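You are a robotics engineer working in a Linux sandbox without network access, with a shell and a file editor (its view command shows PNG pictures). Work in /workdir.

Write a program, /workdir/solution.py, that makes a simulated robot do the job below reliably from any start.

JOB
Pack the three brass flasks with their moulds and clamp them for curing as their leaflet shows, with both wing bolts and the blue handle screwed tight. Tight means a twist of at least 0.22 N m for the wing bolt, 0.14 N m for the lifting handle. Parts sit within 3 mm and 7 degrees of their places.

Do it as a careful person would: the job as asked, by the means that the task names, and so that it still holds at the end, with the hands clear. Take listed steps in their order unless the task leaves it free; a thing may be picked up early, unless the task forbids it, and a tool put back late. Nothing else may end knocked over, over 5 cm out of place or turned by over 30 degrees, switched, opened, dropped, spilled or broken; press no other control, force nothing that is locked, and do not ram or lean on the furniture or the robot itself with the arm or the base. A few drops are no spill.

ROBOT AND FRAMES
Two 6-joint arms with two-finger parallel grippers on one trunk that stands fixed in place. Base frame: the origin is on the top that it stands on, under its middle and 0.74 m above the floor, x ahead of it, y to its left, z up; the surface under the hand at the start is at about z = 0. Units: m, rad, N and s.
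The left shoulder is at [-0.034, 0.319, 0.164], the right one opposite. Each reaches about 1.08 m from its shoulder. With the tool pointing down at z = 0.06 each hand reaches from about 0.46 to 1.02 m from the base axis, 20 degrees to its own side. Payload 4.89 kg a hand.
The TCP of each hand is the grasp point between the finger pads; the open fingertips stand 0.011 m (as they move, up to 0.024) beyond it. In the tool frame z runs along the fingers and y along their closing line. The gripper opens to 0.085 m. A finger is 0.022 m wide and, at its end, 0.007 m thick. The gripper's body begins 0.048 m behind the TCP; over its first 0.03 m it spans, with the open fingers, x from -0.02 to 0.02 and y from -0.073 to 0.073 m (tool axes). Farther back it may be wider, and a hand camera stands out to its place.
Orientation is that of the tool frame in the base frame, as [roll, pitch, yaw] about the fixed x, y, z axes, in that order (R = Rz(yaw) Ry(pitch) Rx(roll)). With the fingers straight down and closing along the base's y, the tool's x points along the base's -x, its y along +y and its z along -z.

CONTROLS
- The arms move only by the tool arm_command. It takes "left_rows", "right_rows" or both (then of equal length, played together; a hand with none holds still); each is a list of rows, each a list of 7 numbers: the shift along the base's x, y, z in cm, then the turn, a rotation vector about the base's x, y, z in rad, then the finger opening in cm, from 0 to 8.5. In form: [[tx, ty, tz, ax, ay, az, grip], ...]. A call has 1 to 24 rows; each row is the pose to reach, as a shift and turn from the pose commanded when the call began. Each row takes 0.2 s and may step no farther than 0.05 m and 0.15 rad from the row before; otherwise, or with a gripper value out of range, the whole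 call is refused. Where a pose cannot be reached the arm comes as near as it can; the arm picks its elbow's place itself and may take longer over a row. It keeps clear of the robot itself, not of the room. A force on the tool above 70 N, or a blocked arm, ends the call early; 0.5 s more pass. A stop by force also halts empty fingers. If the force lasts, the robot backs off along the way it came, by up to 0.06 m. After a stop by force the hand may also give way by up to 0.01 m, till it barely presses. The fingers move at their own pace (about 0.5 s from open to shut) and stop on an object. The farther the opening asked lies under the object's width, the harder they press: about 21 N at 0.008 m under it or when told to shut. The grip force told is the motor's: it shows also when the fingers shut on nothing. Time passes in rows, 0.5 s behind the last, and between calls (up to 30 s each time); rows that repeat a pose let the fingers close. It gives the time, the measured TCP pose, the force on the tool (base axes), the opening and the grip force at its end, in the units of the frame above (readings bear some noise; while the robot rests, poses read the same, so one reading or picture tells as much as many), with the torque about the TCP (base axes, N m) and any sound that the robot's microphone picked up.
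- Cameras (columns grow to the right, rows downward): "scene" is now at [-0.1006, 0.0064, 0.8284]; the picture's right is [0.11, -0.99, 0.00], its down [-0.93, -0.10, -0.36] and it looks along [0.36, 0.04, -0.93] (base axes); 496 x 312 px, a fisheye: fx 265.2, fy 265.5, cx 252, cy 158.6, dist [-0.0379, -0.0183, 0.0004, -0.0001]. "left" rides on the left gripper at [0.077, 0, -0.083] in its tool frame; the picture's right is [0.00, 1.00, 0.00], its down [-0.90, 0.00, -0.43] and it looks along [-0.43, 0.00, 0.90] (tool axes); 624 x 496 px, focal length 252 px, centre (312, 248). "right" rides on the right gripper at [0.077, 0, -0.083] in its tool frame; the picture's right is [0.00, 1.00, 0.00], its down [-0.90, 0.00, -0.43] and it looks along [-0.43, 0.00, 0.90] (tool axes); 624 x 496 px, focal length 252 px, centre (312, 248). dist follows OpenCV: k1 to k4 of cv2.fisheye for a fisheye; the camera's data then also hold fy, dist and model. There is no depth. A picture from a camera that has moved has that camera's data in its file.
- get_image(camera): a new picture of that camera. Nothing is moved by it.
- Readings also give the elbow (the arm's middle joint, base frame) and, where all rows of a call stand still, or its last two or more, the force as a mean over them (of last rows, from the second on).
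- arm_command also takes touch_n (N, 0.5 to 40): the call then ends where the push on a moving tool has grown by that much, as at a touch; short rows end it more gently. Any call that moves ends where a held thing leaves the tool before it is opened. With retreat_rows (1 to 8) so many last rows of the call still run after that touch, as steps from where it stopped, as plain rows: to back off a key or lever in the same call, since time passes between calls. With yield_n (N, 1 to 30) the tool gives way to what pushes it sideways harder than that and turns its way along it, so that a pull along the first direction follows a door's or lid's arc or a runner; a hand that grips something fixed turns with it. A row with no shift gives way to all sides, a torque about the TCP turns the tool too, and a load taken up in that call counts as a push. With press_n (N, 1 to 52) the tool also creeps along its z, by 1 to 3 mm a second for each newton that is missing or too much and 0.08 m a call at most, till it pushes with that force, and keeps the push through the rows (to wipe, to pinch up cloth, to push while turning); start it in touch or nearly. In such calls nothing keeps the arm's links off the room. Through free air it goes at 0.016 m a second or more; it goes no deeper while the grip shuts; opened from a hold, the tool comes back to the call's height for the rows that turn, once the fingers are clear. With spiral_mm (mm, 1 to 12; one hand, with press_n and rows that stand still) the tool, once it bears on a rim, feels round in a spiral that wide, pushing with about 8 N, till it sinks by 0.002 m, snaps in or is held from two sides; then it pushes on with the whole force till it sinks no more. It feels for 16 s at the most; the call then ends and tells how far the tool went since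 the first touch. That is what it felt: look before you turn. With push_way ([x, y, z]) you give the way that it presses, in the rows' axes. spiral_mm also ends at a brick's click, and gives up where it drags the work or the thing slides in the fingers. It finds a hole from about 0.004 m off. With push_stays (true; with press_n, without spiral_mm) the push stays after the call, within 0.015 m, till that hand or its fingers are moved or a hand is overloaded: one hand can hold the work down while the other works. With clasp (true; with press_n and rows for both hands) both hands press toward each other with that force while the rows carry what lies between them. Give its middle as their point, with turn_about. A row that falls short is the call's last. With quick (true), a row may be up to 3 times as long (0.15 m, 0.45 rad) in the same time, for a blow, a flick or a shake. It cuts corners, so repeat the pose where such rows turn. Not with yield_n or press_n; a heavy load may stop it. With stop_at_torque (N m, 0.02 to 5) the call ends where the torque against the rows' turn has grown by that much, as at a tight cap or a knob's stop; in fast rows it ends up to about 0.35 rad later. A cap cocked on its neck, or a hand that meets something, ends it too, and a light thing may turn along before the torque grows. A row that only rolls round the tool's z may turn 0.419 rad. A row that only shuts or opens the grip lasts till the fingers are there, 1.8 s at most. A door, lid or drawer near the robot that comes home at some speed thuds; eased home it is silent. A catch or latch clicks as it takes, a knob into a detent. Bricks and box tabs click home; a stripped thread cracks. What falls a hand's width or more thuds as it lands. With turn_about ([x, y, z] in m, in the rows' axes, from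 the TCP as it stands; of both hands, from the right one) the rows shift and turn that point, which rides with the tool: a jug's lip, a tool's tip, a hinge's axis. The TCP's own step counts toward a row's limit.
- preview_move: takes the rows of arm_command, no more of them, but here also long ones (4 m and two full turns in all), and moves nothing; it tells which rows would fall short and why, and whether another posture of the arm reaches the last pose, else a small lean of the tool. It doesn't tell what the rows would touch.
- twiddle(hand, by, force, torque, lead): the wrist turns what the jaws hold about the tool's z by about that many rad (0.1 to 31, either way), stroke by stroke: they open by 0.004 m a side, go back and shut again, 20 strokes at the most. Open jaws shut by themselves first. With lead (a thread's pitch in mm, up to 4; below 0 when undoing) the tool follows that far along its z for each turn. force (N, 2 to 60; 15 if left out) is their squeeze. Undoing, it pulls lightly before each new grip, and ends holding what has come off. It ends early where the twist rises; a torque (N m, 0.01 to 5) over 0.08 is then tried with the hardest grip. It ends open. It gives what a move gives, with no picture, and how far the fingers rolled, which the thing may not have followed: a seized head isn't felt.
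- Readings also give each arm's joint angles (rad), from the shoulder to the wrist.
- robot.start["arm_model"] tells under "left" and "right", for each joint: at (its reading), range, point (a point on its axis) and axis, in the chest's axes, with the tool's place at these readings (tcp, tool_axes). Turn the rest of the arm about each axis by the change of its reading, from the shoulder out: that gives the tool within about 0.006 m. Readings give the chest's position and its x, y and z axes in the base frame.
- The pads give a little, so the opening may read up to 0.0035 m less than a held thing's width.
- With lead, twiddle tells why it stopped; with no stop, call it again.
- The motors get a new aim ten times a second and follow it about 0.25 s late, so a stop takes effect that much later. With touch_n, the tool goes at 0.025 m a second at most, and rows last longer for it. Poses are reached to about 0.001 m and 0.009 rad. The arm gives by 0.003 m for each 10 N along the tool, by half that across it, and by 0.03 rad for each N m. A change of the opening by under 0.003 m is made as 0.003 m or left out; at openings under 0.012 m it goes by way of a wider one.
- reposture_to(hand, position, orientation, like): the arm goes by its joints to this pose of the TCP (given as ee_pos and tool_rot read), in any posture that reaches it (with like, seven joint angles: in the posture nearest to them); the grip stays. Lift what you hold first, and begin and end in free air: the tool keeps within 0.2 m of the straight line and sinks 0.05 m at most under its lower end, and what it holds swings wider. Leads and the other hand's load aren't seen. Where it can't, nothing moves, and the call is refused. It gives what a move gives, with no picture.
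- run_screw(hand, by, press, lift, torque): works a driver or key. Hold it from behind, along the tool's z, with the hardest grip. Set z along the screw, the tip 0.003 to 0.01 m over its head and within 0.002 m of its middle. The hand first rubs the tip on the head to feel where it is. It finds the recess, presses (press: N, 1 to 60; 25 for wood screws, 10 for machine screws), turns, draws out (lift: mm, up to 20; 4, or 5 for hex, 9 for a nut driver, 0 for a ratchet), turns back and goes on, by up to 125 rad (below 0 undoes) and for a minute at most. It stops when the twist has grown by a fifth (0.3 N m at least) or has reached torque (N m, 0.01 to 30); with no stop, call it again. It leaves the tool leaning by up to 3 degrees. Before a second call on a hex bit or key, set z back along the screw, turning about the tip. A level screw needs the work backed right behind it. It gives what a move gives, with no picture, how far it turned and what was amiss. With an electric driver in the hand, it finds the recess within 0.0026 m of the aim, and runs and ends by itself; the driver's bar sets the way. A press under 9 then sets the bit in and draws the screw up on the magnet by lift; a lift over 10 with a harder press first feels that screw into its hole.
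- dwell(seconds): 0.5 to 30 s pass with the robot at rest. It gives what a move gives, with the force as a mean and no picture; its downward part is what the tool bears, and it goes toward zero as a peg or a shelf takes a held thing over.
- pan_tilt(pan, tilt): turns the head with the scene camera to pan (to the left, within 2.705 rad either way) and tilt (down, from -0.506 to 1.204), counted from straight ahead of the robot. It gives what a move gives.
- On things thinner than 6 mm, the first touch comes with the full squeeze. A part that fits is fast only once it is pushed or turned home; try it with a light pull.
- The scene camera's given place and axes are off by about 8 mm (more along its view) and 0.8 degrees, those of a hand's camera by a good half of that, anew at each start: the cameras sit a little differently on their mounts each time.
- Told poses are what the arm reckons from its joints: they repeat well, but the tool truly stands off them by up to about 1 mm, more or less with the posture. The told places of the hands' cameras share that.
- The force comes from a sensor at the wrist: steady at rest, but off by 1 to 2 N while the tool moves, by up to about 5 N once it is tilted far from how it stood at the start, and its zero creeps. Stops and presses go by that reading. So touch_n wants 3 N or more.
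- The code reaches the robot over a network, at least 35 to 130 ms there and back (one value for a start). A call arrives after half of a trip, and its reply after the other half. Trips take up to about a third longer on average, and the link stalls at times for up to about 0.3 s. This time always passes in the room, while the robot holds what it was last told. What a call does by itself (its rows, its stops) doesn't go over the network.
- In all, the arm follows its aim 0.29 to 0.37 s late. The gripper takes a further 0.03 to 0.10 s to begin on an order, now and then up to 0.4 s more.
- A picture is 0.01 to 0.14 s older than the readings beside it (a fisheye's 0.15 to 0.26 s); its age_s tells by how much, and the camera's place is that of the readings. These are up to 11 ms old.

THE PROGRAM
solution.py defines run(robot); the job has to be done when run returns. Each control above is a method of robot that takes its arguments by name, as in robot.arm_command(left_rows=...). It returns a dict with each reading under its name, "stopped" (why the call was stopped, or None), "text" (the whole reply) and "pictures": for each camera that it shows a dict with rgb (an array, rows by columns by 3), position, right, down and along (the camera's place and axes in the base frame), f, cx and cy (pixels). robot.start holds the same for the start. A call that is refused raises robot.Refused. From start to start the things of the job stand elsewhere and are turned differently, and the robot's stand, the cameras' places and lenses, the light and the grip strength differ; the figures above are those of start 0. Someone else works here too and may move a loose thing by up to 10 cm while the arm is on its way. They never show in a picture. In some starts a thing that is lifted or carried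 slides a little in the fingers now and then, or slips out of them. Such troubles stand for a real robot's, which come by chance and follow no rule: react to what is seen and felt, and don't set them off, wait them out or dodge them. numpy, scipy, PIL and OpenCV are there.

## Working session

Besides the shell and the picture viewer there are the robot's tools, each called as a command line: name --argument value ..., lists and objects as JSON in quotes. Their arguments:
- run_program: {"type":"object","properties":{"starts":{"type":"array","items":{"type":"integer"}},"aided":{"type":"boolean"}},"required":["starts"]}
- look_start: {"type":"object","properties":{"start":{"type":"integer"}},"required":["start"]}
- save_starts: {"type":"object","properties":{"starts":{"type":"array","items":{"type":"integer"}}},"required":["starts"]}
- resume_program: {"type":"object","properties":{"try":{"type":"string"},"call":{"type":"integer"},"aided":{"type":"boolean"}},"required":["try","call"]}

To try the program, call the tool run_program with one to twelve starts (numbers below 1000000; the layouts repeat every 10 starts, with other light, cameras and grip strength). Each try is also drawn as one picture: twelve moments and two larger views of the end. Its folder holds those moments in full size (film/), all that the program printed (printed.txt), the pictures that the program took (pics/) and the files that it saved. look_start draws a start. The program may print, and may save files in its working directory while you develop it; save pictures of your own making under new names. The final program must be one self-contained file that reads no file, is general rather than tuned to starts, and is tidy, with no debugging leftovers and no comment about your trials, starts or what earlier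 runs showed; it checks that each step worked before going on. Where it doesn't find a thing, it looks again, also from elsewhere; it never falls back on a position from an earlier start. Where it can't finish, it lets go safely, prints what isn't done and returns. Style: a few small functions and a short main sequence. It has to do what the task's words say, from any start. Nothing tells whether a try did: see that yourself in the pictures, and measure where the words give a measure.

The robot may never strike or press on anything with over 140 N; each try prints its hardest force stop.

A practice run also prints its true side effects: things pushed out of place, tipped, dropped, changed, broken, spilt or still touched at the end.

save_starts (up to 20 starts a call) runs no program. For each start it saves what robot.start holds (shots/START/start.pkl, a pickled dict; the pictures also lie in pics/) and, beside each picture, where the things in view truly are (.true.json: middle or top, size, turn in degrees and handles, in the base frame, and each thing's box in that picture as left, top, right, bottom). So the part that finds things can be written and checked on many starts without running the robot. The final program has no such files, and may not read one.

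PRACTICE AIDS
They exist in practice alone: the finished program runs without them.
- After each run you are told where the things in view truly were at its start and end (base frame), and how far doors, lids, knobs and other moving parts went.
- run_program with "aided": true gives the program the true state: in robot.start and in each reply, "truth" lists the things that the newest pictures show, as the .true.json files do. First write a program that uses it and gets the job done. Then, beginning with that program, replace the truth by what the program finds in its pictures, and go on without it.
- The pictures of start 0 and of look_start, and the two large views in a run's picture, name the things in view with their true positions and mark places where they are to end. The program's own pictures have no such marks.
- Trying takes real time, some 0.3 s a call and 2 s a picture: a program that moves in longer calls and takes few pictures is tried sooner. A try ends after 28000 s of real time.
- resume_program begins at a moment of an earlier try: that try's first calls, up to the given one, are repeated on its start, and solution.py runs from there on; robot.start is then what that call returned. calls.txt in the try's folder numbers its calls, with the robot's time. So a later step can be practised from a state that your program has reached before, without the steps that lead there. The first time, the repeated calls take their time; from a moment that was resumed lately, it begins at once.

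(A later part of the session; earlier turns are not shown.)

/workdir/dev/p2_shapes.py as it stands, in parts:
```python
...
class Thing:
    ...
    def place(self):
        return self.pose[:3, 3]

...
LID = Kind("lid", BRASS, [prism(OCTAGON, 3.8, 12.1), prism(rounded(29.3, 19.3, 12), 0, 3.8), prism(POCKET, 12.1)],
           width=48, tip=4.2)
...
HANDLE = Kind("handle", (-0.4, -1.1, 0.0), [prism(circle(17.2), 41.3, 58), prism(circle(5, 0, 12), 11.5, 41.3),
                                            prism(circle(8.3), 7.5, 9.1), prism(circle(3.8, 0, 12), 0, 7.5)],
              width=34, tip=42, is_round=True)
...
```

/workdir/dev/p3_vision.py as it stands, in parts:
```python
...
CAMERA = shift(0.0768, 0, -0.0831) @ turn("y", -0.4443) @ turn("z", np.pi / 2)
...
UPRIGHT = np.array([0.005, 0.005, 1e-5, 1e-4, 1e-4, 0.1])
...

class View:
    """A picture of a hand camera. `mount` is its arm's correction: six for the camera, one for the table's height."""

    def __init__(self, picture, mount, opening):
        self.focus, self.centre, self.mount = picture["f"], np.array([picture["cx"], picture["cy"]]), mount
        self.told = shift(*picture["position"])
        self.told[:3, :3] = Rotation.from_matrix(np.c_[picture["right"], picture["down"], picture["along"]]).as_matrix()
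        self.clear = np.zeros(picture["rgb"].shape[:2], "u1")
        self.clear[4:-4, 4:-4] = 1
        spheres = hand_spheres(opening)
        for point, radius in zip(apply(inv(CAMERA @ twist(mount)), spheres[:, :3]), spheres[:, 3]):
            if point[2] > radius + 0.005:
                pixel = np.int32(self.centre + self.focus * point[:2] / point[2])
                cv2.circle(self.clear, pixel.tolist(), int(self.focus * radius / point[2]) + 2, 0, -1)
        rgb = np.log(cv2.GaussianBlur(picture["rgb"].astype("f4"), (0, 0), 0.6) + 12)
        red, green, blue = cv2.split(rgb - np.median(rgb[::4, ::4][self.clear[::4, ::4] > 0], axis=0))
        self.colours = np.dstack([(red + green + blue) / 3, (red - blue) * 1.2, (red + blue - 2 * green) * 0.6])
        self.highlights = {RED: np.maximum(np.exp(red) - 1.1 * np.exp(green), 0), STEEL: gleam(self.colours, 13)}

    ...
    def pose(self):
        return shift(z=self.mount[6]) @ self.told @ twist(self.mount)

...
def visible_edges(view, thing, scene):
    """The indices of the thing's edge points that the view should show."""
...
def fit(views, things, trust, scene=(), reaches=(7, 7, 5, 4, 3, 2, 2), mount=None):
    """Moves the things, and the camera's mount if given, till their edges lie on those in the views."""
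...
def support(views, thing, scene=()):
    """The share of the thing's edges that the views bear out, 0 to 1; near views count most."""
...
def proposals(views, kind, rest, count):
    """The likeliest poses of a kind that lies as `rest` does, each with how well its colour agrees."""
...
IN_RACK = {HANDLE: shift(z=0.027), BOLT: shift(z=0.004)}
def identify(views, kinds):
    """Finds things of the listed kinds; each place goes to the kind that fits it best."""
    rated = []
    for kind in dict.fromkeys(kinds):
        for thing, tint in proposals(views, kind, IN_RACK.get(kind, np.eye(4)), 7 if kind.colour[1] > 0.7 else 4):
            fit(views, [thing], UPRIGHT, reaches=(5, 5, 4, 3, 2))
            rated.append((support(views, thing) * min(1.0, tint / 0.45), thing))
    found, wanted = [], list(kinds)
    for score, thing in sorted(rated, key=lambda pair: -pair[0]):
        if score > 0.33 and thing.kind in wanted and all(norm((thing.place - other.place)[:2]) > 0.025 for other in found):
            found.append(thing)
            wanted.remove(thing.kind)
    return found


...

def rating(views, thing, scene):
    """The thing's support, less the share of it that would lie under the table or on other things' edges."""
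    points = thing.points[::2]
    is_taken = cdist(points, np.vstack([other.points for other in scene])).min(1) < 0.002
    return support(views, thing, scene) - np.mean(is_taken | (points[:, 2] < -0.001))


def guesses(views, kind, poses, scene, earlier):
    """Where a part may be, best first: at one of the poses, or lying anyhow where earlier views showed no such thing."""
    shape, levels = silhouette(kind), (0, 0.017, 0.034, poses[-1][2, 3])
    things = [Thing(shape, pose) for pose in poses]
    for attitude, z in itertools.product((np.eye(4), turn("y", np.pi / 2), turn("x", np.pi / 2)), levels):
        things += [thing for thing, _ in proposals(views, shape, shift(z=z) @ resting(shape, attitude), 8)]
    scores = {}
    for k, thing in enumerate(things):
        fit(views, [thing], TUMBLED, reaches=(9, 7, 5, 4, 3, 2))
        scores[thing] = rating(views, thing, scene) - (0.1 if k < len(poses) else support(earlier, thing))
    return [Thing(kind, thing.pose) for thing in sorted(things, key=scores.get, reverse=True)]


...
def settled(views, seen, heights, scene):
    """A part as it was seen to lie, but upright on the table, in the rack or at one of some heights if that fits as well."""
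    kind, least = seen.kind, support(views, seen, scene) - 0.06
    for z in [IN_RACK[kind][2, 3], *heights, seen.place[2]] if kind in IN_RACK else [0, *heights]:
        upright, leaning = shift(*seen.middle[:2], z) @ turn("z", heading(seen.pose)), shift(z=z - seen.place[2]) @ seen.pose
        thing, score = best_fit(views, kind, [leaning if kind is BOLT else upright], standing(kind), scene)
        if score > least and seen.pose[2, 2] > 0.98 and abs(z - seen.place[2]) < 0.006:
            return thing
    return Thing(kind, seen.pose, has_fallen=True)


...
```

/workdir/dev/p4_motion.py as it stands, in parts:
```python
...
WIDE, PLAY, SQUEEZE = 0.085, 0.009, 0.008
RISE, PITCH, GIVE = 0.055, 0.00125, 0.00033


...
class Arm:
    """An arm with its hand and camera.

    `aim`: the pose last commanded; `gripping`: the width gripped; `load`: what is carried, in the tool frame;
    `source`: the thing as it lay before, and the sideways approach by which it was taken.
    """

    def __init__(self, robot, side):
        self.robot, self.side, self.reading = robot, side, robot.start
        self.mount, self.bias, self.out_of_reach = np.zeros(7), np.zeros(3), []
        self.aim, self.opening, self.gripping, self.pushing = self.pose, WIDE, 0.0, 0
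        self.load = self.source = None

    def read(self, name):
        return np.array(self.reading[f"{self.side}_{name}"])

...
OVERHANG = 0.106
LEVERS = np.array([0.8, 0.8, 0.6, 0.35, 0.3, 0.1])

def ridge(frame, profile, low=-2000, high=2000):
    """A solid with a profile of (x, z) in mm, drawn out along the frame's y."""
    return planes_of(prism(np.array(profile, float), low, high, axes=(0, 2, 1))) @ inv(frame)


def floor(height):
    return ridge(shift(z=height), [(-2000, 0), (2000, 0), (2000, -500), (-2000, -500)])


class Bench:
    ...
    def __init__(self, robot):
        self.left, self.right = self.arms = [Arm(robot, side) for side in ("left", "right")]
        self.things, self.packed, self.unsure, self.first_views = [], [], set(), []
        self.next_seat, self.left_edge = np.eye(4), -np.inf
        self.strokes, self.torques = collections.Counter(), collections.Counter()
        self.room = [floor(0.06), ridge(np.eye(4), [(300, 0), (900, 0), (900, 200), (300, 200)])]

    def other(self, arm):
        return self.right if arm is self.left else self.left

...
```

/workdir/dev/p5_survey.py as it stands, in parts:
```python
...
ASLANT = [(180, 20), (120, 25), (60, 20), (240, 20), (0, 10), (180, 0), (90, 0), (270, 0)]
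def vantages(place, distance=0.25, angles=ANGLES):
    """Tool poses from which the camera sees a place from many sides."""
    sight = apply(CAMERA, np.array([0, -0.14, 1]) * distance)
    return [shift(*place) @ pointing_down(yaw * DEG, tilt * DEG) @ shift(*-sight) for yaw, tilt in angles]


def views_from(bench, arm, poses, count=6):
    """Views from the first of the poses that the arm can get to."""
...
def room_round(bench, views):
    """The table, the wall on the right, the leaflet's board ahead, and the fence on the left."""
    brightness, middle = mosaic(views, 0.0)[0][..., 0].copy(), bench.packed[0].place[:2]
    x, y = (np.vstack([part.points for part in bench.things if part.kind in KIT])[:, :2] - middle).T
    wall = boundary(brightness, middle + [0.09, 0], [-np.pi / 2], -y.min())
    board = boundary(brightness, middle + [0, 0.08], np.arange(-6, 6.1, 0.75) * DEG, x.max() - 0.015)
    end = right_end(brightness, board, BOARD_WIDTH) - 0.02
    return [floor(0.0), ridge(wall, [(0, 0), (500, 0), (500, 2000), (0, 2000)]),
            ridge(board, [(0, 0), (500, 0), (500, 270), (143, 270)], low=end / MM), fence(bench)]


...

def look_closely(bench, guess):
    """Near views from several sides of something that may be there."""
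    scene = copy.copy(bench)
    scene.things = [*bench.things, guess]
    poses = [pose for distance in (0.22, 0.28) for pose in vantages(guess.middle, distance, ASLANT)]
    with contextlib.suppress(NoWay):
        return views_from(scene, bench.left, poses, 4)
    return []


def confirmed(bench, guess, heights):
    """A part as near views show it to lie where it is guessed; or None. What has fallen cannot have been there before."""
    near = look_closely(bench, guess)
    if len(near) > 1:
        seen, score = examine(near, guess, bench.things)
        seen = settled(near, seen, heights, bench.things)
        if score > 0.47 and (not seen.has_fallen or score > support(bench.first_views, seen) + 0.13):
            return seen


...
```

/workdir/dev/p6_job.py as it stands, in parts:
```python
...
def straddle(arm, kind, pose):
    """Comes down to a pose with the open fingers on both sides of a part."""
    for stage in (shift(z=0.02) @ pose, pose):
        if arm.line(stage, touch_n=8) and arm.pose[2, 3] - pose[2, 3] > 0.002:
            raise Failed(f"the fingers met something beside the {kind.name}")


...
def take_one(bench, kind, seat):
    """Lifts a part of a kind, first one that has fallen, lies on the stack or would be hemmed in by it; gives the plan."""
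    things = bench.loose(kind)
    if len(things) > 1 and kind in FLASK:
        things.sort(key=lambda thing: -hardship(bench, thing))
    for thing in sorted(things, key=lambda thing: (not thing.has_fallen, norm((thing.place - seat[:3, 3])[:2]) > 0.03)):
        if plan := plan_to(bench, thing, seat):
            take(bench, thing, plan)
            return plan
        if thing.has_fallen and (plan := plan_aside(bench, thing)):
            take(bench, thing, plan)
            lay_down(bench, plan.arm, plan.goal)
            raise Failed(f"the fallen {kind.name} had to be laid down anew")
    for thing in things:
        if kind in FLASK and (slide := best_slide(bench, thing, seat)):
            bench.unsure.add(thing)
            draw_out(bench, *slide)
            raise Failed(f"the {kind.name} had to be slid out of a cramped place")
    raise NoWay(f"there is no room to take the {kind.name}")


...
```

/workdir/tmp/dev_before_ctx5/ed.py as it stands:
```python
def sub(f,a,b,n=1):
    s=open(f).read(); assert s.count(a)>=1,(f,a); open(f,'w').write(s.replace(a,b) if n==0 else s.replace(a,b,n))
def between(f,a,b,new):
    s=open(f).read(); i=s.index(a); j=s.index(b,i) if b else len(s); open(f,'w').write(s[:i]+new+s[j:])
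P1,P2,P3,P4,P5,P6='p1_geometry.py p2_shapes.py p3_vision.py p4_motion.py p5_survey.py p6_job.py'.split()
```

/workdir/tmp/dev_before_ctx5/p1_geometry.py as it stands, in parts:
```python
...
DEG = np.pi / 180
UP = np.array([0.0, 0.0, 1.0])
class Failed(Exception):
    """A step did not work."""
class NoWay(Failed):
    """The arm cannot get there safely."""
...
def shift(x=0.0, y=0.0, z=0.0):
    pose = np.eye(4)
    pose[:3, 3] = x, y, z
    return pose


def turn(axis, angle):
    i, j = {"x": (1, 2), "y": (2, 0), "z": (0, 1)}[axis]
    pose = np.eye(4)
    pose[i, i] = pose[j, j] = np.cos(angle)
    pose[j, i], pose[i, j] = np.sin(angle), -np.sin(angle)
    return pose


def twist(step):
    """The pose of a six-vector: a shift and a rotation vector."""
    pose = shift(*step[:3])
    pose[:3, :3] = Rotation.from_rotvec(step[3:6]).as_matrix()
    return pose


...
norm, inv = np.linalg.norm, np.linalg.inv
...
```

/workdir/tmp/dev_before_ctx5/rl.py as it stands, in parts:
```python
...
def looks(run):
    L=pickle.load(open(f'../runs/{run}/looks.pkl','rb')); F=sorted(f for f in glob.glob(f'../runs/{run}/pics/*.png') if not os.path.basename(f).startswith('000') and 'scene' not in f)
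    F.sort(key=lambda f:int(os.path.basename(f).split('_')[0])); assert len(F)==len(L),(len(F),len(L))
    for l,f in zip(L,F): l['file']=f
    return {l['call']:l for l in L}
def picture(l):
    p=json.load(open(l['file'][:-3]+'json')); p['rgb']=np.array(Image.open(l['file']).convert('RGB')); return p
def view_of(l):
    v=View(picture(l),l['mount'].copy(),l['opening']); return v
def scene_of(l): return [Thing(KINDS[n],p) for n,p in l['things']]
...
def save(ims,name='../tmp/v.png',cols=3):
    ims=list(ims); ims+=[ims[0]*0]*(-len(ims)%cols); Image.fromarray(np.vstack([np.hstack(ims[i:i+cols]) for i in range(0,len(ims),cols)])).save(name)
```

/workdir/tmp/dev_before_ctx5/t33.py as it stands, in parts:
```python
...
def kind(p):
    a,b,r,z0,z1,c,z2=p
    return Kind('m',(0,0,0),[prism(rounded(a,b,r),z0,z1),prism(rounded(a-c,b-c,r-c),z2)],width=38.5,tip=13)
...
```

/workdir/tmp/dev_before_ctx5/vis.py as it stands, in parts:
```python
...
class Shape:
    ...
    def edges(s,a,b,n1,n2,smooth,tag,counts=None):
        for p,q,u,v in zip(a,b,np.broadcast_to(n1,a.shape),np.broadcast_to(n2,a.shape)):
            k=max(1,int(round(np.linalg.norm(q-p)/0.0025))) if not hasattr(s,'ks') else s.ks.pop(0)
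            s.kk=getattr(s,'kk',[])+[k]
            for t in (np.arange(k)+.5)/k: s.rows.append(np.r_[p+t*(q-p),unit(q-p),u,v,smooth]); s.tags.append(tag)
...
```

```bash
cd /workdir/dev; cat > t85.py <<'EOF'
from rl import *
L=looks('041_start44'); ls=list(L.values()); m=ls[-1]['mount']
V=[View(picture(l),m,0.085) for l in ls]
for n in (6,10,14):
    views=V[:n]
    for thing,tint in proposals(views,HANDLE,IN_RACK[HANDLE],4):
        p=thing.place.copy(); fit(views,[thing],UPRIGHT,reaches=(5,5,4,3,2)); print(n,(p*1000).round(),(thing.place*1000).round(),'tint %.2f sup %.2f'%(tint,support(views,thing)),[round(support([v],thing),2) for v in views])
EOF
python3 t85.py; sed -n 1,142p p2_shapes.py; cat t9.py
```

```text
6 [260. 294.  27.] [261. 293.  27.] tint 0.60 sup 0.23 [np.float64(0.31), 0.0, 0.0, 0.0, 0.0, np.float64(0.17)]
6 [ 444. -410.   27.] [ 447. -410.   27.] tint 0.19 sup 0.57 [np.float64(0.29), np.float64(0.75), np.float64(0.58), np.float64(0.52), np.float64(0.55), np.float64(0.68)]
6 [   8. -492.   27.] [   9. -492.   27.] tint 0.14 sup 0.24 [0.0, 0.0, np.float64(0.25), np.float64(0.24), 0.0, 0.0]
6 [ 460. -426.   27.] [ 458. -427.   27.] tint 0.19 sup 0.32 [np.float64(0.25), np.float64(0.28), np.float64(0.4), np.float64(0.32), np.float64(0.34), np.float64(0.34)]
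10 [260. 294.  27.] [261. 293.  27.] tint 0.60 sup 0.23 [np.float64(0.31), 0.0, 0.0, 0.0, 0.0, np.float64(0.17), 0.0, 0.0, 0.0, 0.0]
10 [ 446. -408.   27.] [ 446. -410.   27.] tint 0.24 sup 0.57 [np.float64(0.29), np.float64(0.74), np.float64(0.6), np.float64(0.52), np.float64(0.52), np.float64(0.68), 0.0, np.float64(0.62), np.float64(0.68), np.float64(0.43)]
10 [   8. -492.   27.] [   9. -492.   27.] tint 0.14 sup 0.23 [0.0, 0.0, np.float64(0.25), np.float64(0.24), 0.0, 0.0, 0.0, 0.0, np.float64(0.24), np.float64(0.2)]
10 [390. 124.  27.] [391. 123.  27.] tint 0.06 sup 0.26 [np.float64(0.31), np.float64(0.31), 0.0, 0.0, np.float64(0.13), np.float64(0.24), np.float64(0.18), np.float64(0.39), 0.0, 0.0]
14 [260. 294.  27.] [260. 292.  27.] tint 0.49 sup 0.23 [np.float64(0.25), 0.0, 0.0, 0.0, 0.0, np.float64(0.15), 0.0, 0.0, 0.0, 0.0, np.float64(0.25), np.float64(0.28), np.float64(0.25), np.float64(0.2)]
14 [ 446. -408.   27.] [ 446. -410.   27.] tint 0.24 sup 0.57 [np.float64(0.29), np.float64(0.74), np.float64(0.59), np.float64(0.5), np.float64(0.51), np.float64(0.69), 0.0, np.float64(0.63), np.float64(0.68), np.float64(0.42), np.float64(0.56), np.float64(0.68), 0.0, 0.0]
14 [428. 112.  27.] [428. 112.  27.] tint 0.07 sup 0.28 [np.float64(0.28), np.float64(0.23), 0.0, 0.0, np.float64(0.27), np.float64(0.35), np.float64(0.23), np.float64(0.37), 0.0, 0.0, np.float64(0.24), np.float64(0.39), np.float64(0.24), np.float64(0.27)]
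14 [   8. -492.   27.] [   9. -492.   27.] tint 0.14 sup 0.23 [0.0, 0.0, np.float64(0.25), np.float64(0.24), 0.0, 0.0, 0.0, 0.0, np.float64(0.24), np.float64(0.2), 0.0, 0.0, 0.0, np.float64(0.18)]


# ---------------------------------------------------------------- the parts, in mm

def rounded(a, b, r):
    angles = np.concatenate([np.linspace(k, k + 1, 5) for k in range(4)]) * np.pi / 2
    corners = np.repeat([[1, 1], [-1, 1], [-1, -1], [1, -1]], 5, axis=0) * [a - r, b - r]
    return corners + r * np.c_[np.cos(angles), np.sin(angles)]


def circle(r, x=0.0, count=20):
    angles = np.arange(count) * 2 * np.pi / count
    return np.c_[x + r * np.cos(angles), r * np.sin(angles)]


def prism(outline, low, high=None, axes=(0, 1, 2)):
    """The two end faces of an extruded outline; with one height, the rim of a hole or a pocket."""
    return np.array([np.c_[outline, np.full(len(outline), z)][:, axes] for z in (low, high) if z is not None]) * MM


def planes_of(faces):
    """Twenty side planes and two end planes (normal, -distance) of a convex prism."""
    low, high = faces
    axis = unit(high[0] - low[0])
    sides = unit(np.cross(np.roll(low, -1, axis=0) - low, axis))
    sides *= np.sign(((low - low.mean(0)) * sides).sum())
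    pick = np.arange(20) % len(low)
    normals, corners = np.vstack([sides[pick], -axis, axis]), np.vstack([low[pick], low[0], high[0]])
    return np.c_[normals, -(normals * corners).sum(1)]


def edges_of(faces):
    """Rows of: point, tangent, the normals of the two faces that meet there, 1 if it shows only as an outline."""
    first, ahead = faces[0], np.roll(faces, -1, axis=1)
    if len(faces) == 1:
        lines = [(first, ahead[0], UP, UP, 0)]
    else:
        normals = planes_of(faces)[:, :3]
        sides = normals[:len(first)]
        lines = [(first, ahead[0], sides, normals[20], 0), (faces[1], ahead[1], sides, normals[21], 0),
                 (first, faces[1], sides, np.roll(sides, 1, axis=0), 1)]
    rows = []
    for *vectors, smooth in lines:
        for start, end, one, other in zip(*np.broadcast_arrays(*vectors)):
            count = max(1, round(norm(end - start) / 0.0025))
            rows += [np.r_[start + (k + 0.5) / count * (end - start), unit(end - start), one, other, smooth]
                     for k in range(count)]
    return np.array(rows)


class Kind:
    """A sort of part: its shape, main body first, its colour, its width between the jaws and how low the fingertips may go.

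    `by_outline`: only its outline is matched, in a picture that brings out its colour.
    """

    def __init__(self, name, colour, prisms, width=0.0, tip=0.0, hollow=False, is_round=False, by_outline=False):
        self.name, self.colour, self.body, self.width, self.tip = name, colour, prisms[0], width * MM, tip * MM
        self.hollow, self.is_round, self.by_outline = hollow, is_round, by_outline
        self.solids = np.array([planes_of(faces) for faces in prisms if len(faces) == 2])
        self.edges = np.vstack([edges_of(faces) for faces in prisms])
        self.edges[:, 12] += by_outline
        self.points, self.middle = self.edges[:, :3], self.body.mean((0, 1))


class Thing:
    """A part at a pose. `has_fallen`: it does not stand upright on the table, in the rack or on its seat."""

    def __init__(self, kind, pose, has_fallen=False):
        self.kind, self.pose, self.has_fallen = kind, pose, has_fallen

    @property
    def solids(self):
        return self.kind.solids @ inv(self.pose)

    @property
    def points(self):
        return apply(self.pose, self.kind.points)

    @property
    def place(self):
        return self.pose[:3, 3]

    @property
    def middle(self):
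        return apply(self.pose, self.kind.middle)

    def nudged(self, change):
        """Its pose after a change, given in its own axes, about its middle."""
        return self.pose @ shift(*self.kind.middle) @ change @ shift(*-self.kind.middle)


def as_one(things):
    """Several things as one rigid kind, whose frame is the base frame."""
    kind, edges = copy.copy(things[0].kind), []
    for thing in things:
        vectors = thing.kind.edges[:, 3:12].reshape(-1, 3) @ thing.pose[:3, :3].T
        edges.append(np.c_[thing.points, vectors.reshape(-1, 9), thing.kind.edges[:, 12]])
    kind.solids, kind.edges = np.vstack([thing.solids for thing in things]), np.vstack(edges)
    kind.points, kind.middle = kind.edges[:, :3], things[0].middle
    return kind


@functools.cache
def silhouette(kind):
    """The mere outline of a part's body, which a fit finds from farther off than the part's many edges."""
    return Kind(kind.name, kind.colour, [kind.body], hollow=kind.hollow, is_round=kind.is_round, by_outline=True)


OCTAGON = np.array([(45.8, -8.1), (45.8, 8.1), (27.8, 23.9), (-27.8, 23.9),
                    (-45.8, 8.1), (-45.8, -8.1), (-27.8, -23.9), (27.8, -23.9)])
POCKET, BOSS = rounded(25.3, 15.2, 8.9), rounded(24.7, 14.6, 8.4)
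WING = np.array([(-8.2, 132), (8.2, 132), (21.8, 145), (21.8, 152), (19.6, 154.2), (-19.6, 154.2), (-21.8, 152), (-21.8, 145)])
POSTS, RACK_HOLES, PINS = (-60, 60), (-52.2, 52.2), (-38.5, 38.5)
BRASS, STEEL, RED = (-0.25, 0.8, -0.17), (0.0, 0.0, 0.0), (-0.4, 1.0, 0.45)

BASE = Kind("base", STEEL, [prism(rounded(73.8, 35.9, 11.7), 0, 14), prism(POCKET, 14)]
            + [prism(circle(9, x), 14, 62.4) for x in POSTS] + [prism(circle(6.6, x), 62.4) for x in POSTS])
LOWER = Kind("lower half", BRASS, [prism(OCTAGON, 3.1, 18.8), prism(BOSS, 0, 3.1), prism(rounded(30.8, 20.7, 13.2), 18.8)]
             + [prism(circle(2.4, x, 8), 18.8, 29.3) for x in PINS], width=48, tip=5)
UPPER = Kind("upper half", BRASS, [prism(OCTAGON, 0, 17.9), prism(rounded(29.9, 19.9, 12.5), 17.9)]
             + [prism(circle(2.8, x, 8), 17.9) for x in PINS], width=48, tip=3, hollow=True)
LID = Kind("lid", BRASS, [prism(OCTAGON, 3.8, 12.1), prism(rounded(29.3, 19.3, 12), 0, 3.8), prism(POCKET, 12.1)],
           width=48, tip=4.2)
FLASK = (LOWER, UPPER, LID)
MOULD = [prism(rounded(29.65, 19.5, 12.6), 2, 18.7), prism(rounded(28.15, 18, 11.1), 20.7)]
MOULDS = [Kind(f"{name} mould", colour, MOULD, width=38.5, tip=13)
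          for name, colour in (("yellow", (0.0, 0.95, -0.28)), ("blue", (0.0, -0.39, 0.08)), ("pink", (0.15, 0.44, 0.16)))]
PLATE = Kind("pressure plate", (-0.8, 0.0, 0.0),
             [prism(rounded(74.5, 18.8, 10.7), 3.2, 14.1), prism(BOSS, 0, 3.2), prism(circle(4.4, 0, 12), 14.1)]
             + [prism(circle(5.9, x, 12), 14.1, 20) for x in POSTS] + [prism(circle(4.5, x, 12), 20) for x in POSTS],
             width=38, tip=4.5)
SPRING = Kind("spring", RED, [prism(circle(10.3), 2.8, 25)], width=20, tip=9, is_round=True, by_outline=True)
HANDLE = Kind("handle", (-0.4, -1.1, 0.0), [prism(circle(17.2), 41.3, 58), prism(circle(5, 0, 12), 11.5, 41.3),
                                            prism(circle(8.3), 7.5, 9.1), prism(circle(3.8, 0, 12), 0, 7.5)],
              width=34, tip=42, is_round=True)
ROD = [prism(circle(3.8, 0, 12), 0, 130)]
HEAD = [prism(WING, -2.9, 2.9, axes=(2, 0, 1)), prism(circle(6, 0, 12), 132, 145.5), prism(circle(10.7), 130, 132)]
BOLT = Kind("wing bolt", STEEL, ROD + HEAD, width=44, tip=142)
BOLT_HEAD, BOLT_SHAFT = Kind("bolt's head", STEEL, HEAD), Kind("bolt's shaft", STEEL, ROD)
RACK = Kind("rack", STEEL, [prism(rounded(70.1, 22.2, 4.3), 0, 33.6)]
            + [prism(circle(4.3, x, 12), 33.6) for x in (0, *RACK_HOLES)])
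import os; os.environ['PARTS']='p1_geometry p2_shapes p3_vision p4_motion p5_survey p6_job'
from lib import *
class Fake:
    def __init__(s,start):
        s.start=dict(pickle.load(open(f'../shots/{start}/start.pkl','rb'))); s.start.pop('pictures',None); s.r=dict(s.start); s.t=0; s.cmd={}
        for side in('left','right'):
            P=shift(*s.r[side+'_ee_pos']); P[:3,:3]=Rotation.from_euler('xyz',s.r[side+'_tool_rot']).as_matrix(); s.cmd[side]=P
    def arm_command(s,**kw):
        for side in('left','right'):
            if side+'_rows' in kw:
                rows=np.array(kw[side+'_rows']); assert len(rows)<=24; P=[s.cmd[side]]+[moved(s.cmd[side],r[:6]/[100,100,100,1,1,1]) for r in rows]
                for a,b in zip(P,P[1:]): d=offset(a,b); assert norm(d[:3])<.05 and (norm(d[3:])<.15 or norm(d[3:5])<1e-3),d
                P=s.cmd[side]=P[-1]; q=inverse(side,P); assert q is not None
                s.r.update({side+'_ee_pos':P[:3,3],side+'_tool_rot':Rotation.from_matrix(P[:3,:3]).as_euler('xyz'),side+'_joint angles':np.insert(q,2,0),side+'_grip_width':rows[-1,6]/100+(.008 if s.bench and getattr(s.bench,side).gripping else 0),'stopped':None}); s.t+=.2*len(rows)+.6
        return dict(s.r)
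    bench=None
    def get_image(s,camera): return {'pictures':{camera:s.pics.pop(0) if s.pics else s.blank}}
if __name__=='__main__':
  W={}; _l=Arm.look
  def lk(a): v=_l(a); a.bias[:]=0; a.aim=a.pose; return v
  Arm.look=lk; _p=Arm.play
  def pl(a,*x,**k): a.aim=a.pose; return _p(a,*x,**k)
  _s=Arm.sweep
  def sw(a,*x): a.aim=a.pose; return _s(a,*x)
  Arm.sweep=sw
  for s in map(int,sys.argv[1:]):
    L=pickle.load(open(f'../runs/006_start{s}/log.pkl','rb')); R=Fake(s); R.pics=[r['pictures']['left'] for t,r in L if t in('survey','calib')]; R.blank=R.pics[-1]; b=Bench(R); t0=time.time()
    cal=calibrate
    def calibrate(bench,arm,views=()):
        if arm.side=='left': cal(bench,arm,views); print(' left t %.0f'%R.t,end='')
        else: rest(bench,bench.left); print(' right views',len(views_from(bench,arm,vantages(bench.packed[0].place),9)),end='')
    survey(b); calibrate=cal
    T=true_things(s); KEY={'base':'base','lower half':'lower','upper half':'upper','lid':'lid','pressure plate':'plate'}
    err=[min(norm(np.array(t['centre'][:2])-th.place[:2]) for t in T if KEY[th.kind.name] in t['name'])*1000 for th in b.things if th.kind.name in KEY]
    print('\n',s,len(b.things),'mount',(b.left.mount*1000).round(1),'err %.1f/%.1f'%(np.mean(err),max(err)),'wall,board,others',[round(float(np.abs(r[:20,3]).min()),3) for r in b.room[1:]],b.room[2][3].round(3),'t %.0f cpu %.0f'%(R.t,time.time()-t0))
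    pickle.dump(([(t.kind.name,t.pose) for t in b.things],b.room),open(f'../tmp/world{s}.pkl','wb'))
```

```bash
cd /workdir/runs; sed -n 141,147p 041_start45/log.txt | cut -c1-250;  sed -n 160,200p 041_start45/log.txt | cut -c1-250; cd ../dev; grep -n "CAMERA\|View(" p*.py; cat > t86.py <<'EOF'
from rl import *
def share(views,t,scene): return sum(len(visible_edges(v,t,scene)) for v in views)/sum(len(visible_edges(v,t,())) for v in views)
L=looks('041_start46'); ks=[k for k in L if k<=474][-4:]; near=[view_of(L[k]) for k in ks]; T=scene_of(L[480]); ph=[t for t in T if t.kind is LID and t.pose[2,2]<.95][0]; sc=[t for t in T if t is not ph]
print('phantom',share(near,ph,sc),support(near,ph,sc),support(near,ph),rating(near,ph,sc))
L=looks('041_start45'); ks=[k for k in L if k<=429][-4:]; near=[view_of(L[k]) for k in ks]; T=scene_of(L[min(k for k in L if k>429)])
for t in T: print(t.kind.name,round(t.place[2]*1000),'%.2f'%share(near,t,T) if sum(len(visible_edges(v,t,())) for v in near) else '')
L=looks('040_start14'); ks=[k for k in L if k<=725][-4:]; near=[view_of(L[k]) for k in ks]; T=scene_of(L[704])
for t in T[-5:]: print(t.kind.name,round(t.place[2]*1000),'%.2f'%share(near,t,T))
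L=looks('041_start46'); ks=[k for k in L if k<=608][-3:]; near=[view_of(L[k]) for k in ks]; T=scene_of(L[608])
for t in T[-5:]: print(t.kind.name,round(t.place[2]*1000),'%.2f'%share(near,t,T))
EOF
python3 t86.py
```

```text
 303  552.0 recover [('handl', [449.0, -360.0, 27.0], 0)]
 303  552.0 == spring
 305  557.0 refit 0.5 spring+0 s 0.92 moved [-0.   0.2  0.7] 
 307  560.7 take  spring  FAILED the fingers met something beside the spring
 307  560.7 insert  spring  FAILED the fingers met something beside the spring
 307  560.7 == recover
 330  600.0 refit 0.3 pressure plate+0 s 0.72 moved [0.1 0.2 0.1] 
 381  716.9 find_again spring from [469.9  28.    0. ] to [ 393.  -154.8    8.9] tilt 86 fallen True 
 381  716.9 recover [('handl', [449.0, -360.0, 27.0], 0), ('sprin', [393.0, -155.0, 9.0], 86)]
 381  716.9 == spring
 383  723.9 refit 0.4 spring+0 s 0.53 moved [0.5 0.  0.8] 
 387  730.4 take spring left cost 3.3 tilt 30 aside 0 w 0.0197 g 22.4
 390  736.1 sight_spring spring s 0.46/0.47 slid [ 1.5  0.2 -0.   0.   0. ] 
 390  736.1 refit 0.3 pressure plate+0 s 0.65 moved [ 0.8  1.1 -0.3] 
 394  757.8    ! left  ['the left tool went since the first touch: [0.001, -0.0024, -0.0047]'] [1.3, 4.1, 2.5]
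 394  757.8 set_down left True miss [ 1.4 -3.2 -0.5 -0.1  0.6 -1. ] F [1.3 4.1 2.5]
 397  760.7 refit 0.3 pressure plate+0 s 0.69 moved [ 1.5 -0.1  0.8] 
 397  760.7 refit    0.4 FAILED the spring is not where it should be
 397  760.7 insert  spring  FAILED the spring is not where it should be
 397  760.7 == recover
 420  801.0 refit 0.3 pressure plate+0 s 0.70 moved [-0.5 -0.8  0.2] 
 429  827.5 examine spring 4 views 0.92 at [ 270.2 -221.9  168.3] tilt 0 
 429  827.5 find_again spring from [ 268.4 -219.7  155.2] to [ 270.3 -221.9  154.4] tilt 0 fallen True 
 429  827.5 recover [('handl', [449.0, -360.0, 27.0], 0), ('sprin', [270.0, -222.0, 154.0], 0)]
 429  827.5 == spring
 431  835.1 refit 0.5 spring+0 s 0.86 moved [ 0.4  0.1 -0. ] 
 435  841.5 take spring left cost 0.2 tilt 1 aside 0 w 0.0197 g 23.7
 437  844.7 sight_spring spring s 0.48/0.54 slid [-0.8  0.1 -0.   0.   0. ] 
 437  844.7 refit 0.3 pressure plate+1 s 0.67 moved [0.2 0.3 0.1] 
 439  848.8 set_down left True miss [ 0.5 -0.4 -0.4 -0.1  0.3  0.3] F [ 0.2 -0.1  0.3]
 442  851.3 refit 0.3 pressure plate+1 s 0.68 moved [-0.1  0.   0. ] 
 442  851.3 refit 0.4 spring+0 s 0.84 moved [-0.1 -0.5  1.7] 
 442  851.3 insert spring on seat [ -0.   -0.5 151.6] on base [ -2.5  59.7 -27.2]
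 442  851.3 == handle
 445  858.7 refit 0.5 handle+0 s 0.72 moved [-0.5 -0.6  3.4] 
 449  865.6 take handle left cost 2.9 tilt 1 aside 0 w 0.0335 g 20.3
 452  870.2 sight_load handle s 0.51/0.82 slid [ 0.4  0.1 -4.9 -0.  -0.3] (free [ 0.4 -4.9 -0.3]) 
 452  870.2 refit 0.3 pressure plate+2 s 0.80 moved [-0.2 -0.3 -0.1] 
 454  874.6 set_down left True miss [ 0.6 -0.1 -0.2 -0.2 -0.1 -0.1] F [-0.5  0.1  0.3]
 457  877.1 refit 0.3 pressure plate+2 s 0.76 moved [ 0.1  1.  -0. ] 
 457  877.1 refit 0.4 handle+0 s 0.72 moved [0.3 0.1 2.1] 
 457  877.1 insert handle on seat [ 0.2 -1.   2.1] on base [   2.6    0.2 -176.8]
 457  877.1 == tighten
 459  880.1 find_screw handle s 0.83 moved [-0.2  0.  38.2] 
 468  892.6 stroke left handle 3.14 0.22 1 idle -1/-1 2 at [ 265.2 -161.7  216.9] F [-0.9  1.6  9.7] w 33.5 g 21
 475  902.8 stroke left handle 3.14 0.22 1 idle -1/-1 2 at [ 265.4 -161.7  216.3] F [-0.7  1.7  9.3] w 33.5 g 20
 482  913.0 stroke left handle 3.14 0.22 1 idle 0/-1 2 at [ 265.2 -161.4  215.7] F [-1.2  1.8  8.3] w 33.5 g 20
 489  923.1 stroke left handle 3.14 0.22 1 idle -1/-1 1 at [ 264.9 -161.2  215.1] F [ 0.9 -0.9  8. ] w 33.5 g 20
p3_vision.py:5:CAMERA = shift(0.0768, 0, -0.0831) @ turn("y", -0.4443) @ turn("z", np.pi / 2)
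p3_vision.py:34:        for point, radius in zip(apply(inv(CAMERA @ twist(mount)), spheres[:, :3]), spheres[:, 3]):
p3_vision.py:55:        return shift(z=self.mount[6]) @ self.told @ inv(CAMERA)
p4_motion.py:111:        view = View(picture, self.mount, float(self.read("grip_width")))
p5_survey.py:15:    sight = apply(CAMERA, np.array([0, -0.14, 1]) * distance)
probe2.py:16:        v = View(p, arm.mount, 0.0)
phantom 0.11246612466124661 0.7767865282024744 0.4621850626288174 0.5909458202378726
base 0 0.60
handle 27 0.82
rack 0 0.81
wing bolt 4 0.85
wing bolt 4 0.68
lower half 11 0.32
yellow mould 18 0.00
upper half 30 0.31
lid 45 0.40
lower half 54 0.28
blue mould 61 0.00
upper half 73 0.33
lid 88 0.31
lower half 97 0.22
pink mould 104 0.00
upper half 116 0.27
lid 131 0.35
pressure plate 140 0.85
spring 0 1.00
spring 154 1.00
spring 155 0.81
spring 155 0.70
handle 147 0.91
wing bolt 58 0.61
wing bolt 58 0.62
blue mould 61 0.00
upper half 73 0.42
lid 88 0.45
lower half 97 0.82
pink mould 104 0.79
```

```bash
cd /workdir/dev; cat > t87.py <<'EOF'
from rl import *
L=looks('041_start45'); ks=[305,min(k for k in L if k>307),431]
print([k for k in L if 300<k<345])
save([picture(L[k])['rgb'] for k in ks])
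for k in (305,431): print(k,L[k]['tool'].round(3),L[k]['opening'])
EOF
python3 t87.py; sed -n 303,309p ../runs/041_start45/calls.txt
```

```text
[303, 305, 313, 315, 317, 319, 321, 324, 326, 328, 330, 332, 334, 337, 340, 342]
305 [[-0.505 -0.863  0.001  0.467]
 [-0.863  0.505 -0.002  0.128]
 [ 0.001 -0.001 -1.     0.088]
 [ 0.     0.     0.     1.   ]] 0.0292
431 [[-0.636 -0.772 -0.003  0.467]
 [-0.772  0.636  0.003  0.127]
 [-0.     0.004 -1.     0.088]
 [ 0.     0.     0.     1.   ]] 0.0289
303 552.0 s get_image
304 557.0 s arm_command
305 557.1 s get_image
306 559.2 s arm_command
307 560.7 s arm_command
308 561.5 s arm_command
309 562.4 s arm_command
```

View /workdir/tmp/v.png

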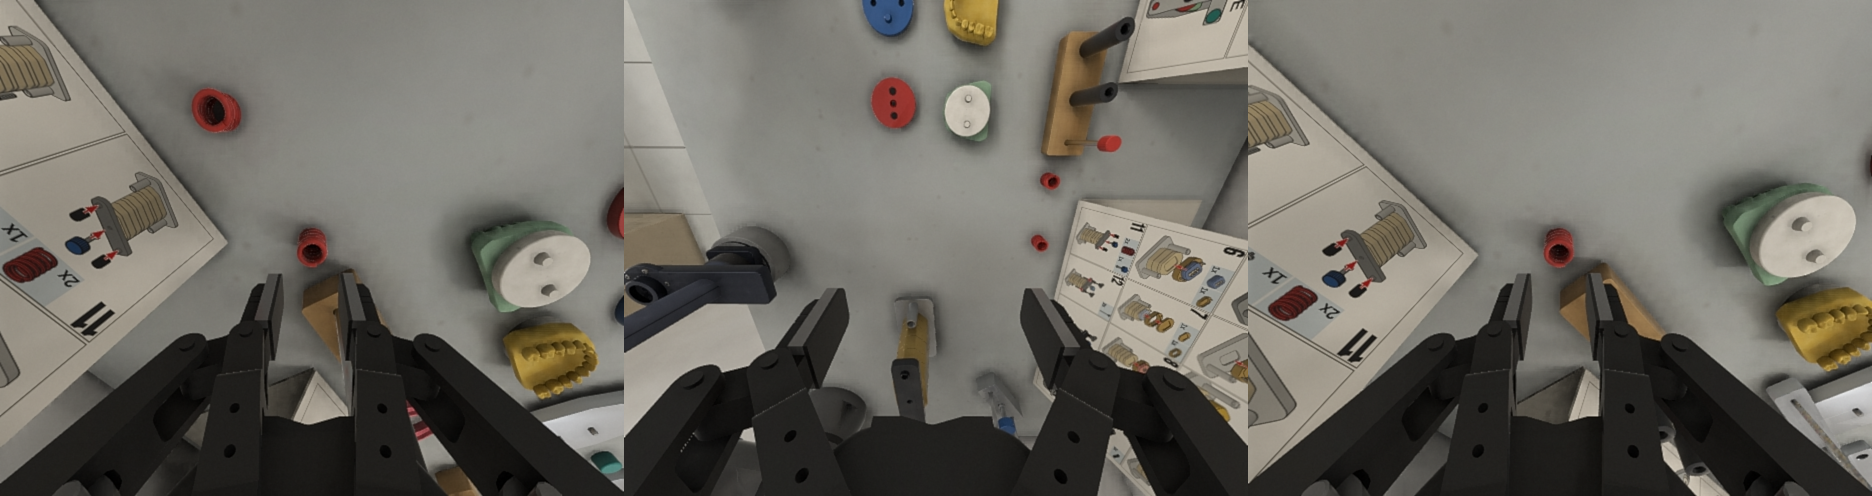

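```bash
cd /workdir/dev; mkdir -p old/e41; cp p*.py old/e41/; cat > e42.py <<'EOF'
from ed import *
# the camera's seat
between(P3,'''    """A picture of a hand camera.''','''        self.clear = np.zeros''','''    """A picture of a hand camera. `mount` is its arm's correction: six for the camera, one for the table's height."""

    def __init__(self, picture, mount, opening, camera=CAMERA):
        self.focus, self.centre, self.mount = picture["f"], np.array([picture["cx"], picture["cy"]]), mount
        self.told, self.camera = told_pose(picture), camera
''')
sub(P3,'class View:','''def told_pose(picture):
    pose = shift(*picture["position"])
    pose[:3, :3] = Rotation.from_matrix(np.c_[picture["right"], picture["down"], picture["along"]]).as_matrix()
    return pose


class View:''')
sub(P3,'inv(CAMERA @ twist(mount))','inv(camera @ twist(mount))')
sub(P3,'self.told @ inv(CAMERA)','self.told @ inv(self.camera)')
sub(P4,'''        self.load = self.source = None
''','''        self.load = self.source = None
        away = (inv(self.pose) @ told_pose(robot.start["pictures"][side]) - CAMERA)[:3, 3]
        self.camera = shift(*away * (np.abs(away) > READING_ERROR)) @ CAMERA
''')
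sub(P4,'''RISE, PITCH, GIVE = 0.055, 0.00125, 0.00033
''','''RISE, PITCH, GIVE, READING_ERROR = 0.055, 0.00125, 0.00033, 0.0016
''')
sub(P4,'''    `source`: the thing as it lay before, and the sideways approach by which it was taken.
''','''    `source`: the thing as it lay before, and the sideways approach by which it was taken;
    `camera`: the camera's told place on the tool, which is the usual one unless it clearly differs.
''')
sub(P4,'float(self.read("grip_width")))','float(self.read("grip_width")), self.camera)')
# the handle in single views
between(P3,'''    rated = []
    for kind in dict.fromkeys(kinds):''','''    found, wanted = [], list(kinds)''','''    rated = []
    for kind in dict.fromkeys(kinds):
        for some in [[view] for view in views] if kind is HANDLE else [views]:
            for thing, tint in proposals(some, kind, IN_RACK.get(kind, np.eye(4)), 7 if kind.colour[1] > 0.7 else 4):
                fit(views, [thing], UPRIGHT, reaches=(5, 5, 4, 3, 2))
                rated.append((support(views, thing) * min(1.0, tint / 0.45), thing))
''')
sub(P3,'''each place goes to the kind that fits it best."""''','''each place goes to the kind that fits it best. Bolts may hide the handle in some views."""''')
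# phantoms
between(P3,'def rating(','def guesses(','''def rating(views, thing, scene):
    """The thing's support, less the share of it that would lie under the table or on other things' edges.

    It counts the less, the more of it other things would hide.
    """
    points = thing.points[::2]
    is_taken = cdist(points, np.vstack([other.points for other in scene])).min(1) < 0.002
    shown, whole = (sum(len(visible_edges(view, thing, covers)) for view in views) for covers in (scene, ()))
    return support(views, thing, scene) * min(1.0, 2.5 * shown / (whole + 1)) - np.mean(is_taken | (points[:, 2] < -0.001))


''')
sub(P3,'''        if score > least and seen.pose[2, 2] > 0.98 and abs(z - seen.place[2]) < 0.006:
''','''        tilt, miss = norm(seen.pose[:3, 2] - UP), abs(z - seen.place[2])
        if tilt < 2.5 * DEG and miss < 0.0018 or score > least and tilt < 11 * DEG and miss < 0.006:
''')
between(P5,'def look_closely(','def confirmed(','''def look_closely(bench, guess):
    """Near views from several sides of something that may be there; the right arm helps out where the left gets few."""
    scene, views = copy.copy(bench), []
    scene.things = [*bench.things, guess]
    poses = [pose for distance in (0.22, 0.28) for pose in vantages(guess.middle, distance, ASLANT)]
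    for arm in bench.arms:
        with contextlib.suppress(NoWay):
            views += views_from(scene, arm, poses, 4 - len(views)) if len(views) < 3 else []
    return views


''')
# the room
sub(P4,'''        self.room = [floor(0.06), ridge(np.eye(4), [(300, 0), (900, 0), (900, 200), (300, 200)])]
''','''        self.room = [floor(0.06), ridge(np.eye(4), [(300, 0), (900, 0), (900, 200), (300, 200)]),
                     ridge(shift(y=-0.53) @ turn("z", -np.pi / 2), WALL)]
''')
sub(P4,'''LEVERS =''','''WALL = [(0, 0), (500, 0), (500, 2000), (0, 2000)]
LEVERS =''')
sub(P5,'ridge(wall, [(0, 0), (500, 0), (500, 2000), (0, 2000)])','ridge(wall, WALL)')
sub(P6,'''            raise Failed(f"the fingers met something beside the {kind.name}")''','''            arm.out_of_reach.append(pose)
            raise Failed(f"the fingers met something beside the {kind.name}")''')
sub(P6,'''    raise NoWay(f"there is no room to take the {kind.name}")''','''    bench.unsure.update(things)
    raise NoWay(f"there is no room to take the {kind.name}")''')
EOF
python3 e42.py; cat t11.py lib.py; sed -n 1,23p p3_vision.py
```

```text
from t10 import *
import lib
KINDS={k.name:k for k in [*KIT,BOLT,RACK]}
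def load(s,R):
    b=R.bench=Bench(R); T,b.room=pickle.load(open(f'../tmp/world{s}.pkl','rb')); b.things=[Thing(KINDS[n],p) for n,p in T]; b.packed=b.loose(BASE); return b
class V: pass
def look(arm): v=V(); v.tool=arm.aim; return v
def sb(bench,arm,own):
    v=views_from(bench, bench.other(arm), side_vantages(arm), 1)[0]; rest(bench,bench.other(arm))
    out.append('side%+.0f'%(((heading(v.tool)-heading(arm.aim))/DEG+180)%360-180))
def stub():
    sd=lib.set_down; lib.set_down=lambda *a:sd(*a) or True
    Arm.look=look; lib.visible_edges=lambda *a:[]; Arm.press=lambda a,**k:None; lib.sight_load=lib.sight_spring=lambda v,l:None; lib.find_screw=lambda v,t:None; lib.sight_bolt=sb; lib.fit=lambda *a,**k:None; lib.support=lambda *a,**k:1
    def sv(b): room=b.room; b.room=Bench(b.left.robot).room; travel(b,b.left,OVERVIEW[0]); b.right.sweep(b.right.joints,READY); rest(b,b.right); b.room=room; rest(b,b.left); out.append('rv%d'%len(views_from(b,b.right,vantages(b.packed[0].place),9)))
    lib.survey=sv; su=lib.views_of_stack; lib.views_of_stack=lambda b,n:(lambda v:out.append("sv"+",".join("%.0f"%(heading(x.tool)/DEG%360) for x in v)) or v)(su(b,n)); lib.recover=lambda b:b.unsure.clear()
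    n=[0]; do=lib.draw_out
    def draw_out(b,arm,path):
        t=min(b.things,key=lambda t:norm(t.place[:2]-path[4][:2,3])); w=(path[5]-path[4])[:3,3]; do(b,arm,path); t.pose=shift(*w*(1-.012/norm(w)))@t.pose; out.append('DRAW%s%s yaw%.0f tilt%.0f'%(arm.side[0],w.round(3),heading(path[0])/DEG,np.arccos(-path[0][2,2])/DEG))
    lib.draw_out=draw_out
    def st(arm,kind,angle,torque,free):
        arm.roll(angle,0); n[0]+=1; return n[0]%2==0
    lib.stroke=st
    tk=lib.take
    def take(b,t,p):
        sp=Space(b,p.arm,REST[b.other(p.arm).side]); g=p.grip; tl=np.arcsin(-g.pose[0,2]); d=(g.pose-grip_on(t.kind,tl))[:3,3]*1000; pin=sp.pinch_at(approach(t.pose@g.spin@g.pose,g.aside),hand_spheres(g.opening))
        out.append(t.kind.name[:3]+('R' if p.arm.side=='right' else '')+('%+.0f'%(tl/DEG) if abs(tl)>.01 else '')+('x%.0f'%d[0] if abs(d[0])>1 else '')+('s' if g.aside else '')+('^' if d[2]>1 else '')+('n' if g.opening<t.kind.width+.008 else '')+('(%.0f)'%pin if pin>2.5 else ''))
        return tk(b,t,p)
    lib.take=take; tg=lib.reach_screw
    def gs(b,t): a,x=tg(b,t); out.append('turn:'+a.side[0]); return a,x
    lib.reach_screw=gs
out=[]
if __name__=='__main__':
  stub()
  for s in map(int,sys.argv[1:]):
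    R=Fake(s); b=load(s,R); out.clear(); t0=time.time()
    try: lib.survey(b); persist(b); res='ok'
    except Failed as e: res='FAIL '+str(e)
    print(s,res,'t %.0f cpu %.0f'%(R.t,time.time()-t0),' '.join(out),flush=True)
import sys,pickle,json,time,os
sys.path.insert(0,'/workdir')
from dev.tools import gain,grid
for _f in os.environ.get('PARTS','p1_geometry p2_shapes p3_vision').split(): exec(compile(open(f'/workdir/dev/{_f}.py').read(),_f,'exec'))
np.set_printoptions(precision=4,suppress=True,linewidth=200)
def things_of(r): return r['truth']['things'] if isinstance(r['truth'],dict) else r['truth']
def true_things(s):
    seen={}
    for c in ['scene','right','left']:
        for t in json.load(open(f'/workdir/shots/{s}/pics/000_{c}.true.json'))['things']: seen[(t['name'],tuple(t['centre']))]=t
    for _,r in pickle.load(open(f'/workdir/runs/006_start{s}/log.pkl','rb')):
        for t in things_of(r): seen[(t['name'],tuple(t['centre']))]=t
    return list(seen.values())
def load_views(s,mount,tags=('survey',)):
    return [View(r['pictures']['left'],mount,.085) for t,r in pickle.load(open(f'/workdir/runs/006_start{s}/log.pkl','rb')) if t in tags]
def draw(view,things,scene=(),k=2):
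    im=np.clip(np.exp(np.dstack([view.colours[...,0]+view.colours[...,1]/2.4+view.colours[...,2]/3.6,view.colours[...,0]-view.colours[...,2]/1.8,view.colours[...,0]-view.colours[...,1]/2.4+view.colours[...,2]/3.6]))*135-12,0,255).astype('u1')
    im=cv2.resize(im,None,fx=k,fy=k,interpolation=cv2.INTER_CUBIC)
    for t in things:
        ix=visible_edges(view,t,scene)
        if len(ix):
            for u in view.pixels(apply(t.pose,t.kind.points[ix])): 
                x,y=int(round((u[0]+.5)*k-.5)),int(round((u[1]+.5)*k-.5)); im[y:y+2,x:x+2]=(255,0,255)
    return im


# ---------------------------------------------------------------- seeing

CAMERA = shift(0.0768, 0, -0.0831) @ turn("y", -0.4443) @ turn("z", np.pi / 2)

# How far a pose is trusted before a fit: shifts and turns along the thing's own axes.
UPRIGHT = np.array([0.005, 0.005, 1e-5, 1e-4, 1e-4, 0.1])
LEANING = np.array([0.004, 0.004, 2e-4, 0.02, 0.02, 0.1])
AS_GRIPPED = np.array([0.004, 5e-4, 1e-5, 0.005, 1e-4, 0.005])
SLID = np.array([5e-5, 5e-4, 0.004, 0.005, 1e-4, 0.005])
SWUNG = np.array([0.004, 5e-4, 1e-5, 0.005, 0.1, 0.005])
SLIPPED = np.array([0.004, 5e-4, 0.004, 0.005, 0.1, 0.005])
TUMBLED = np.array([0.006, 0.006, 0.006, 0.2, 0.2, 0.2])
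MOUNT = np.array([0.008, 0.008, 0.008, 0.015, 0.015, 0.015, 0.001])


def gleam(colours, width):
    """Brings out what is narrow and brighter than its surroundings, as a steel rod is."""
    disc = cv2.getStructuringElement(cv2.MORPH_ELLIPSE, (width, width))
    return cv2.morphologyEx(cv2.GaussianBlur(colours[..., 0].copy(), (0, 0), 0.8), cv2.MORPH_TOPHAT, disc)
```

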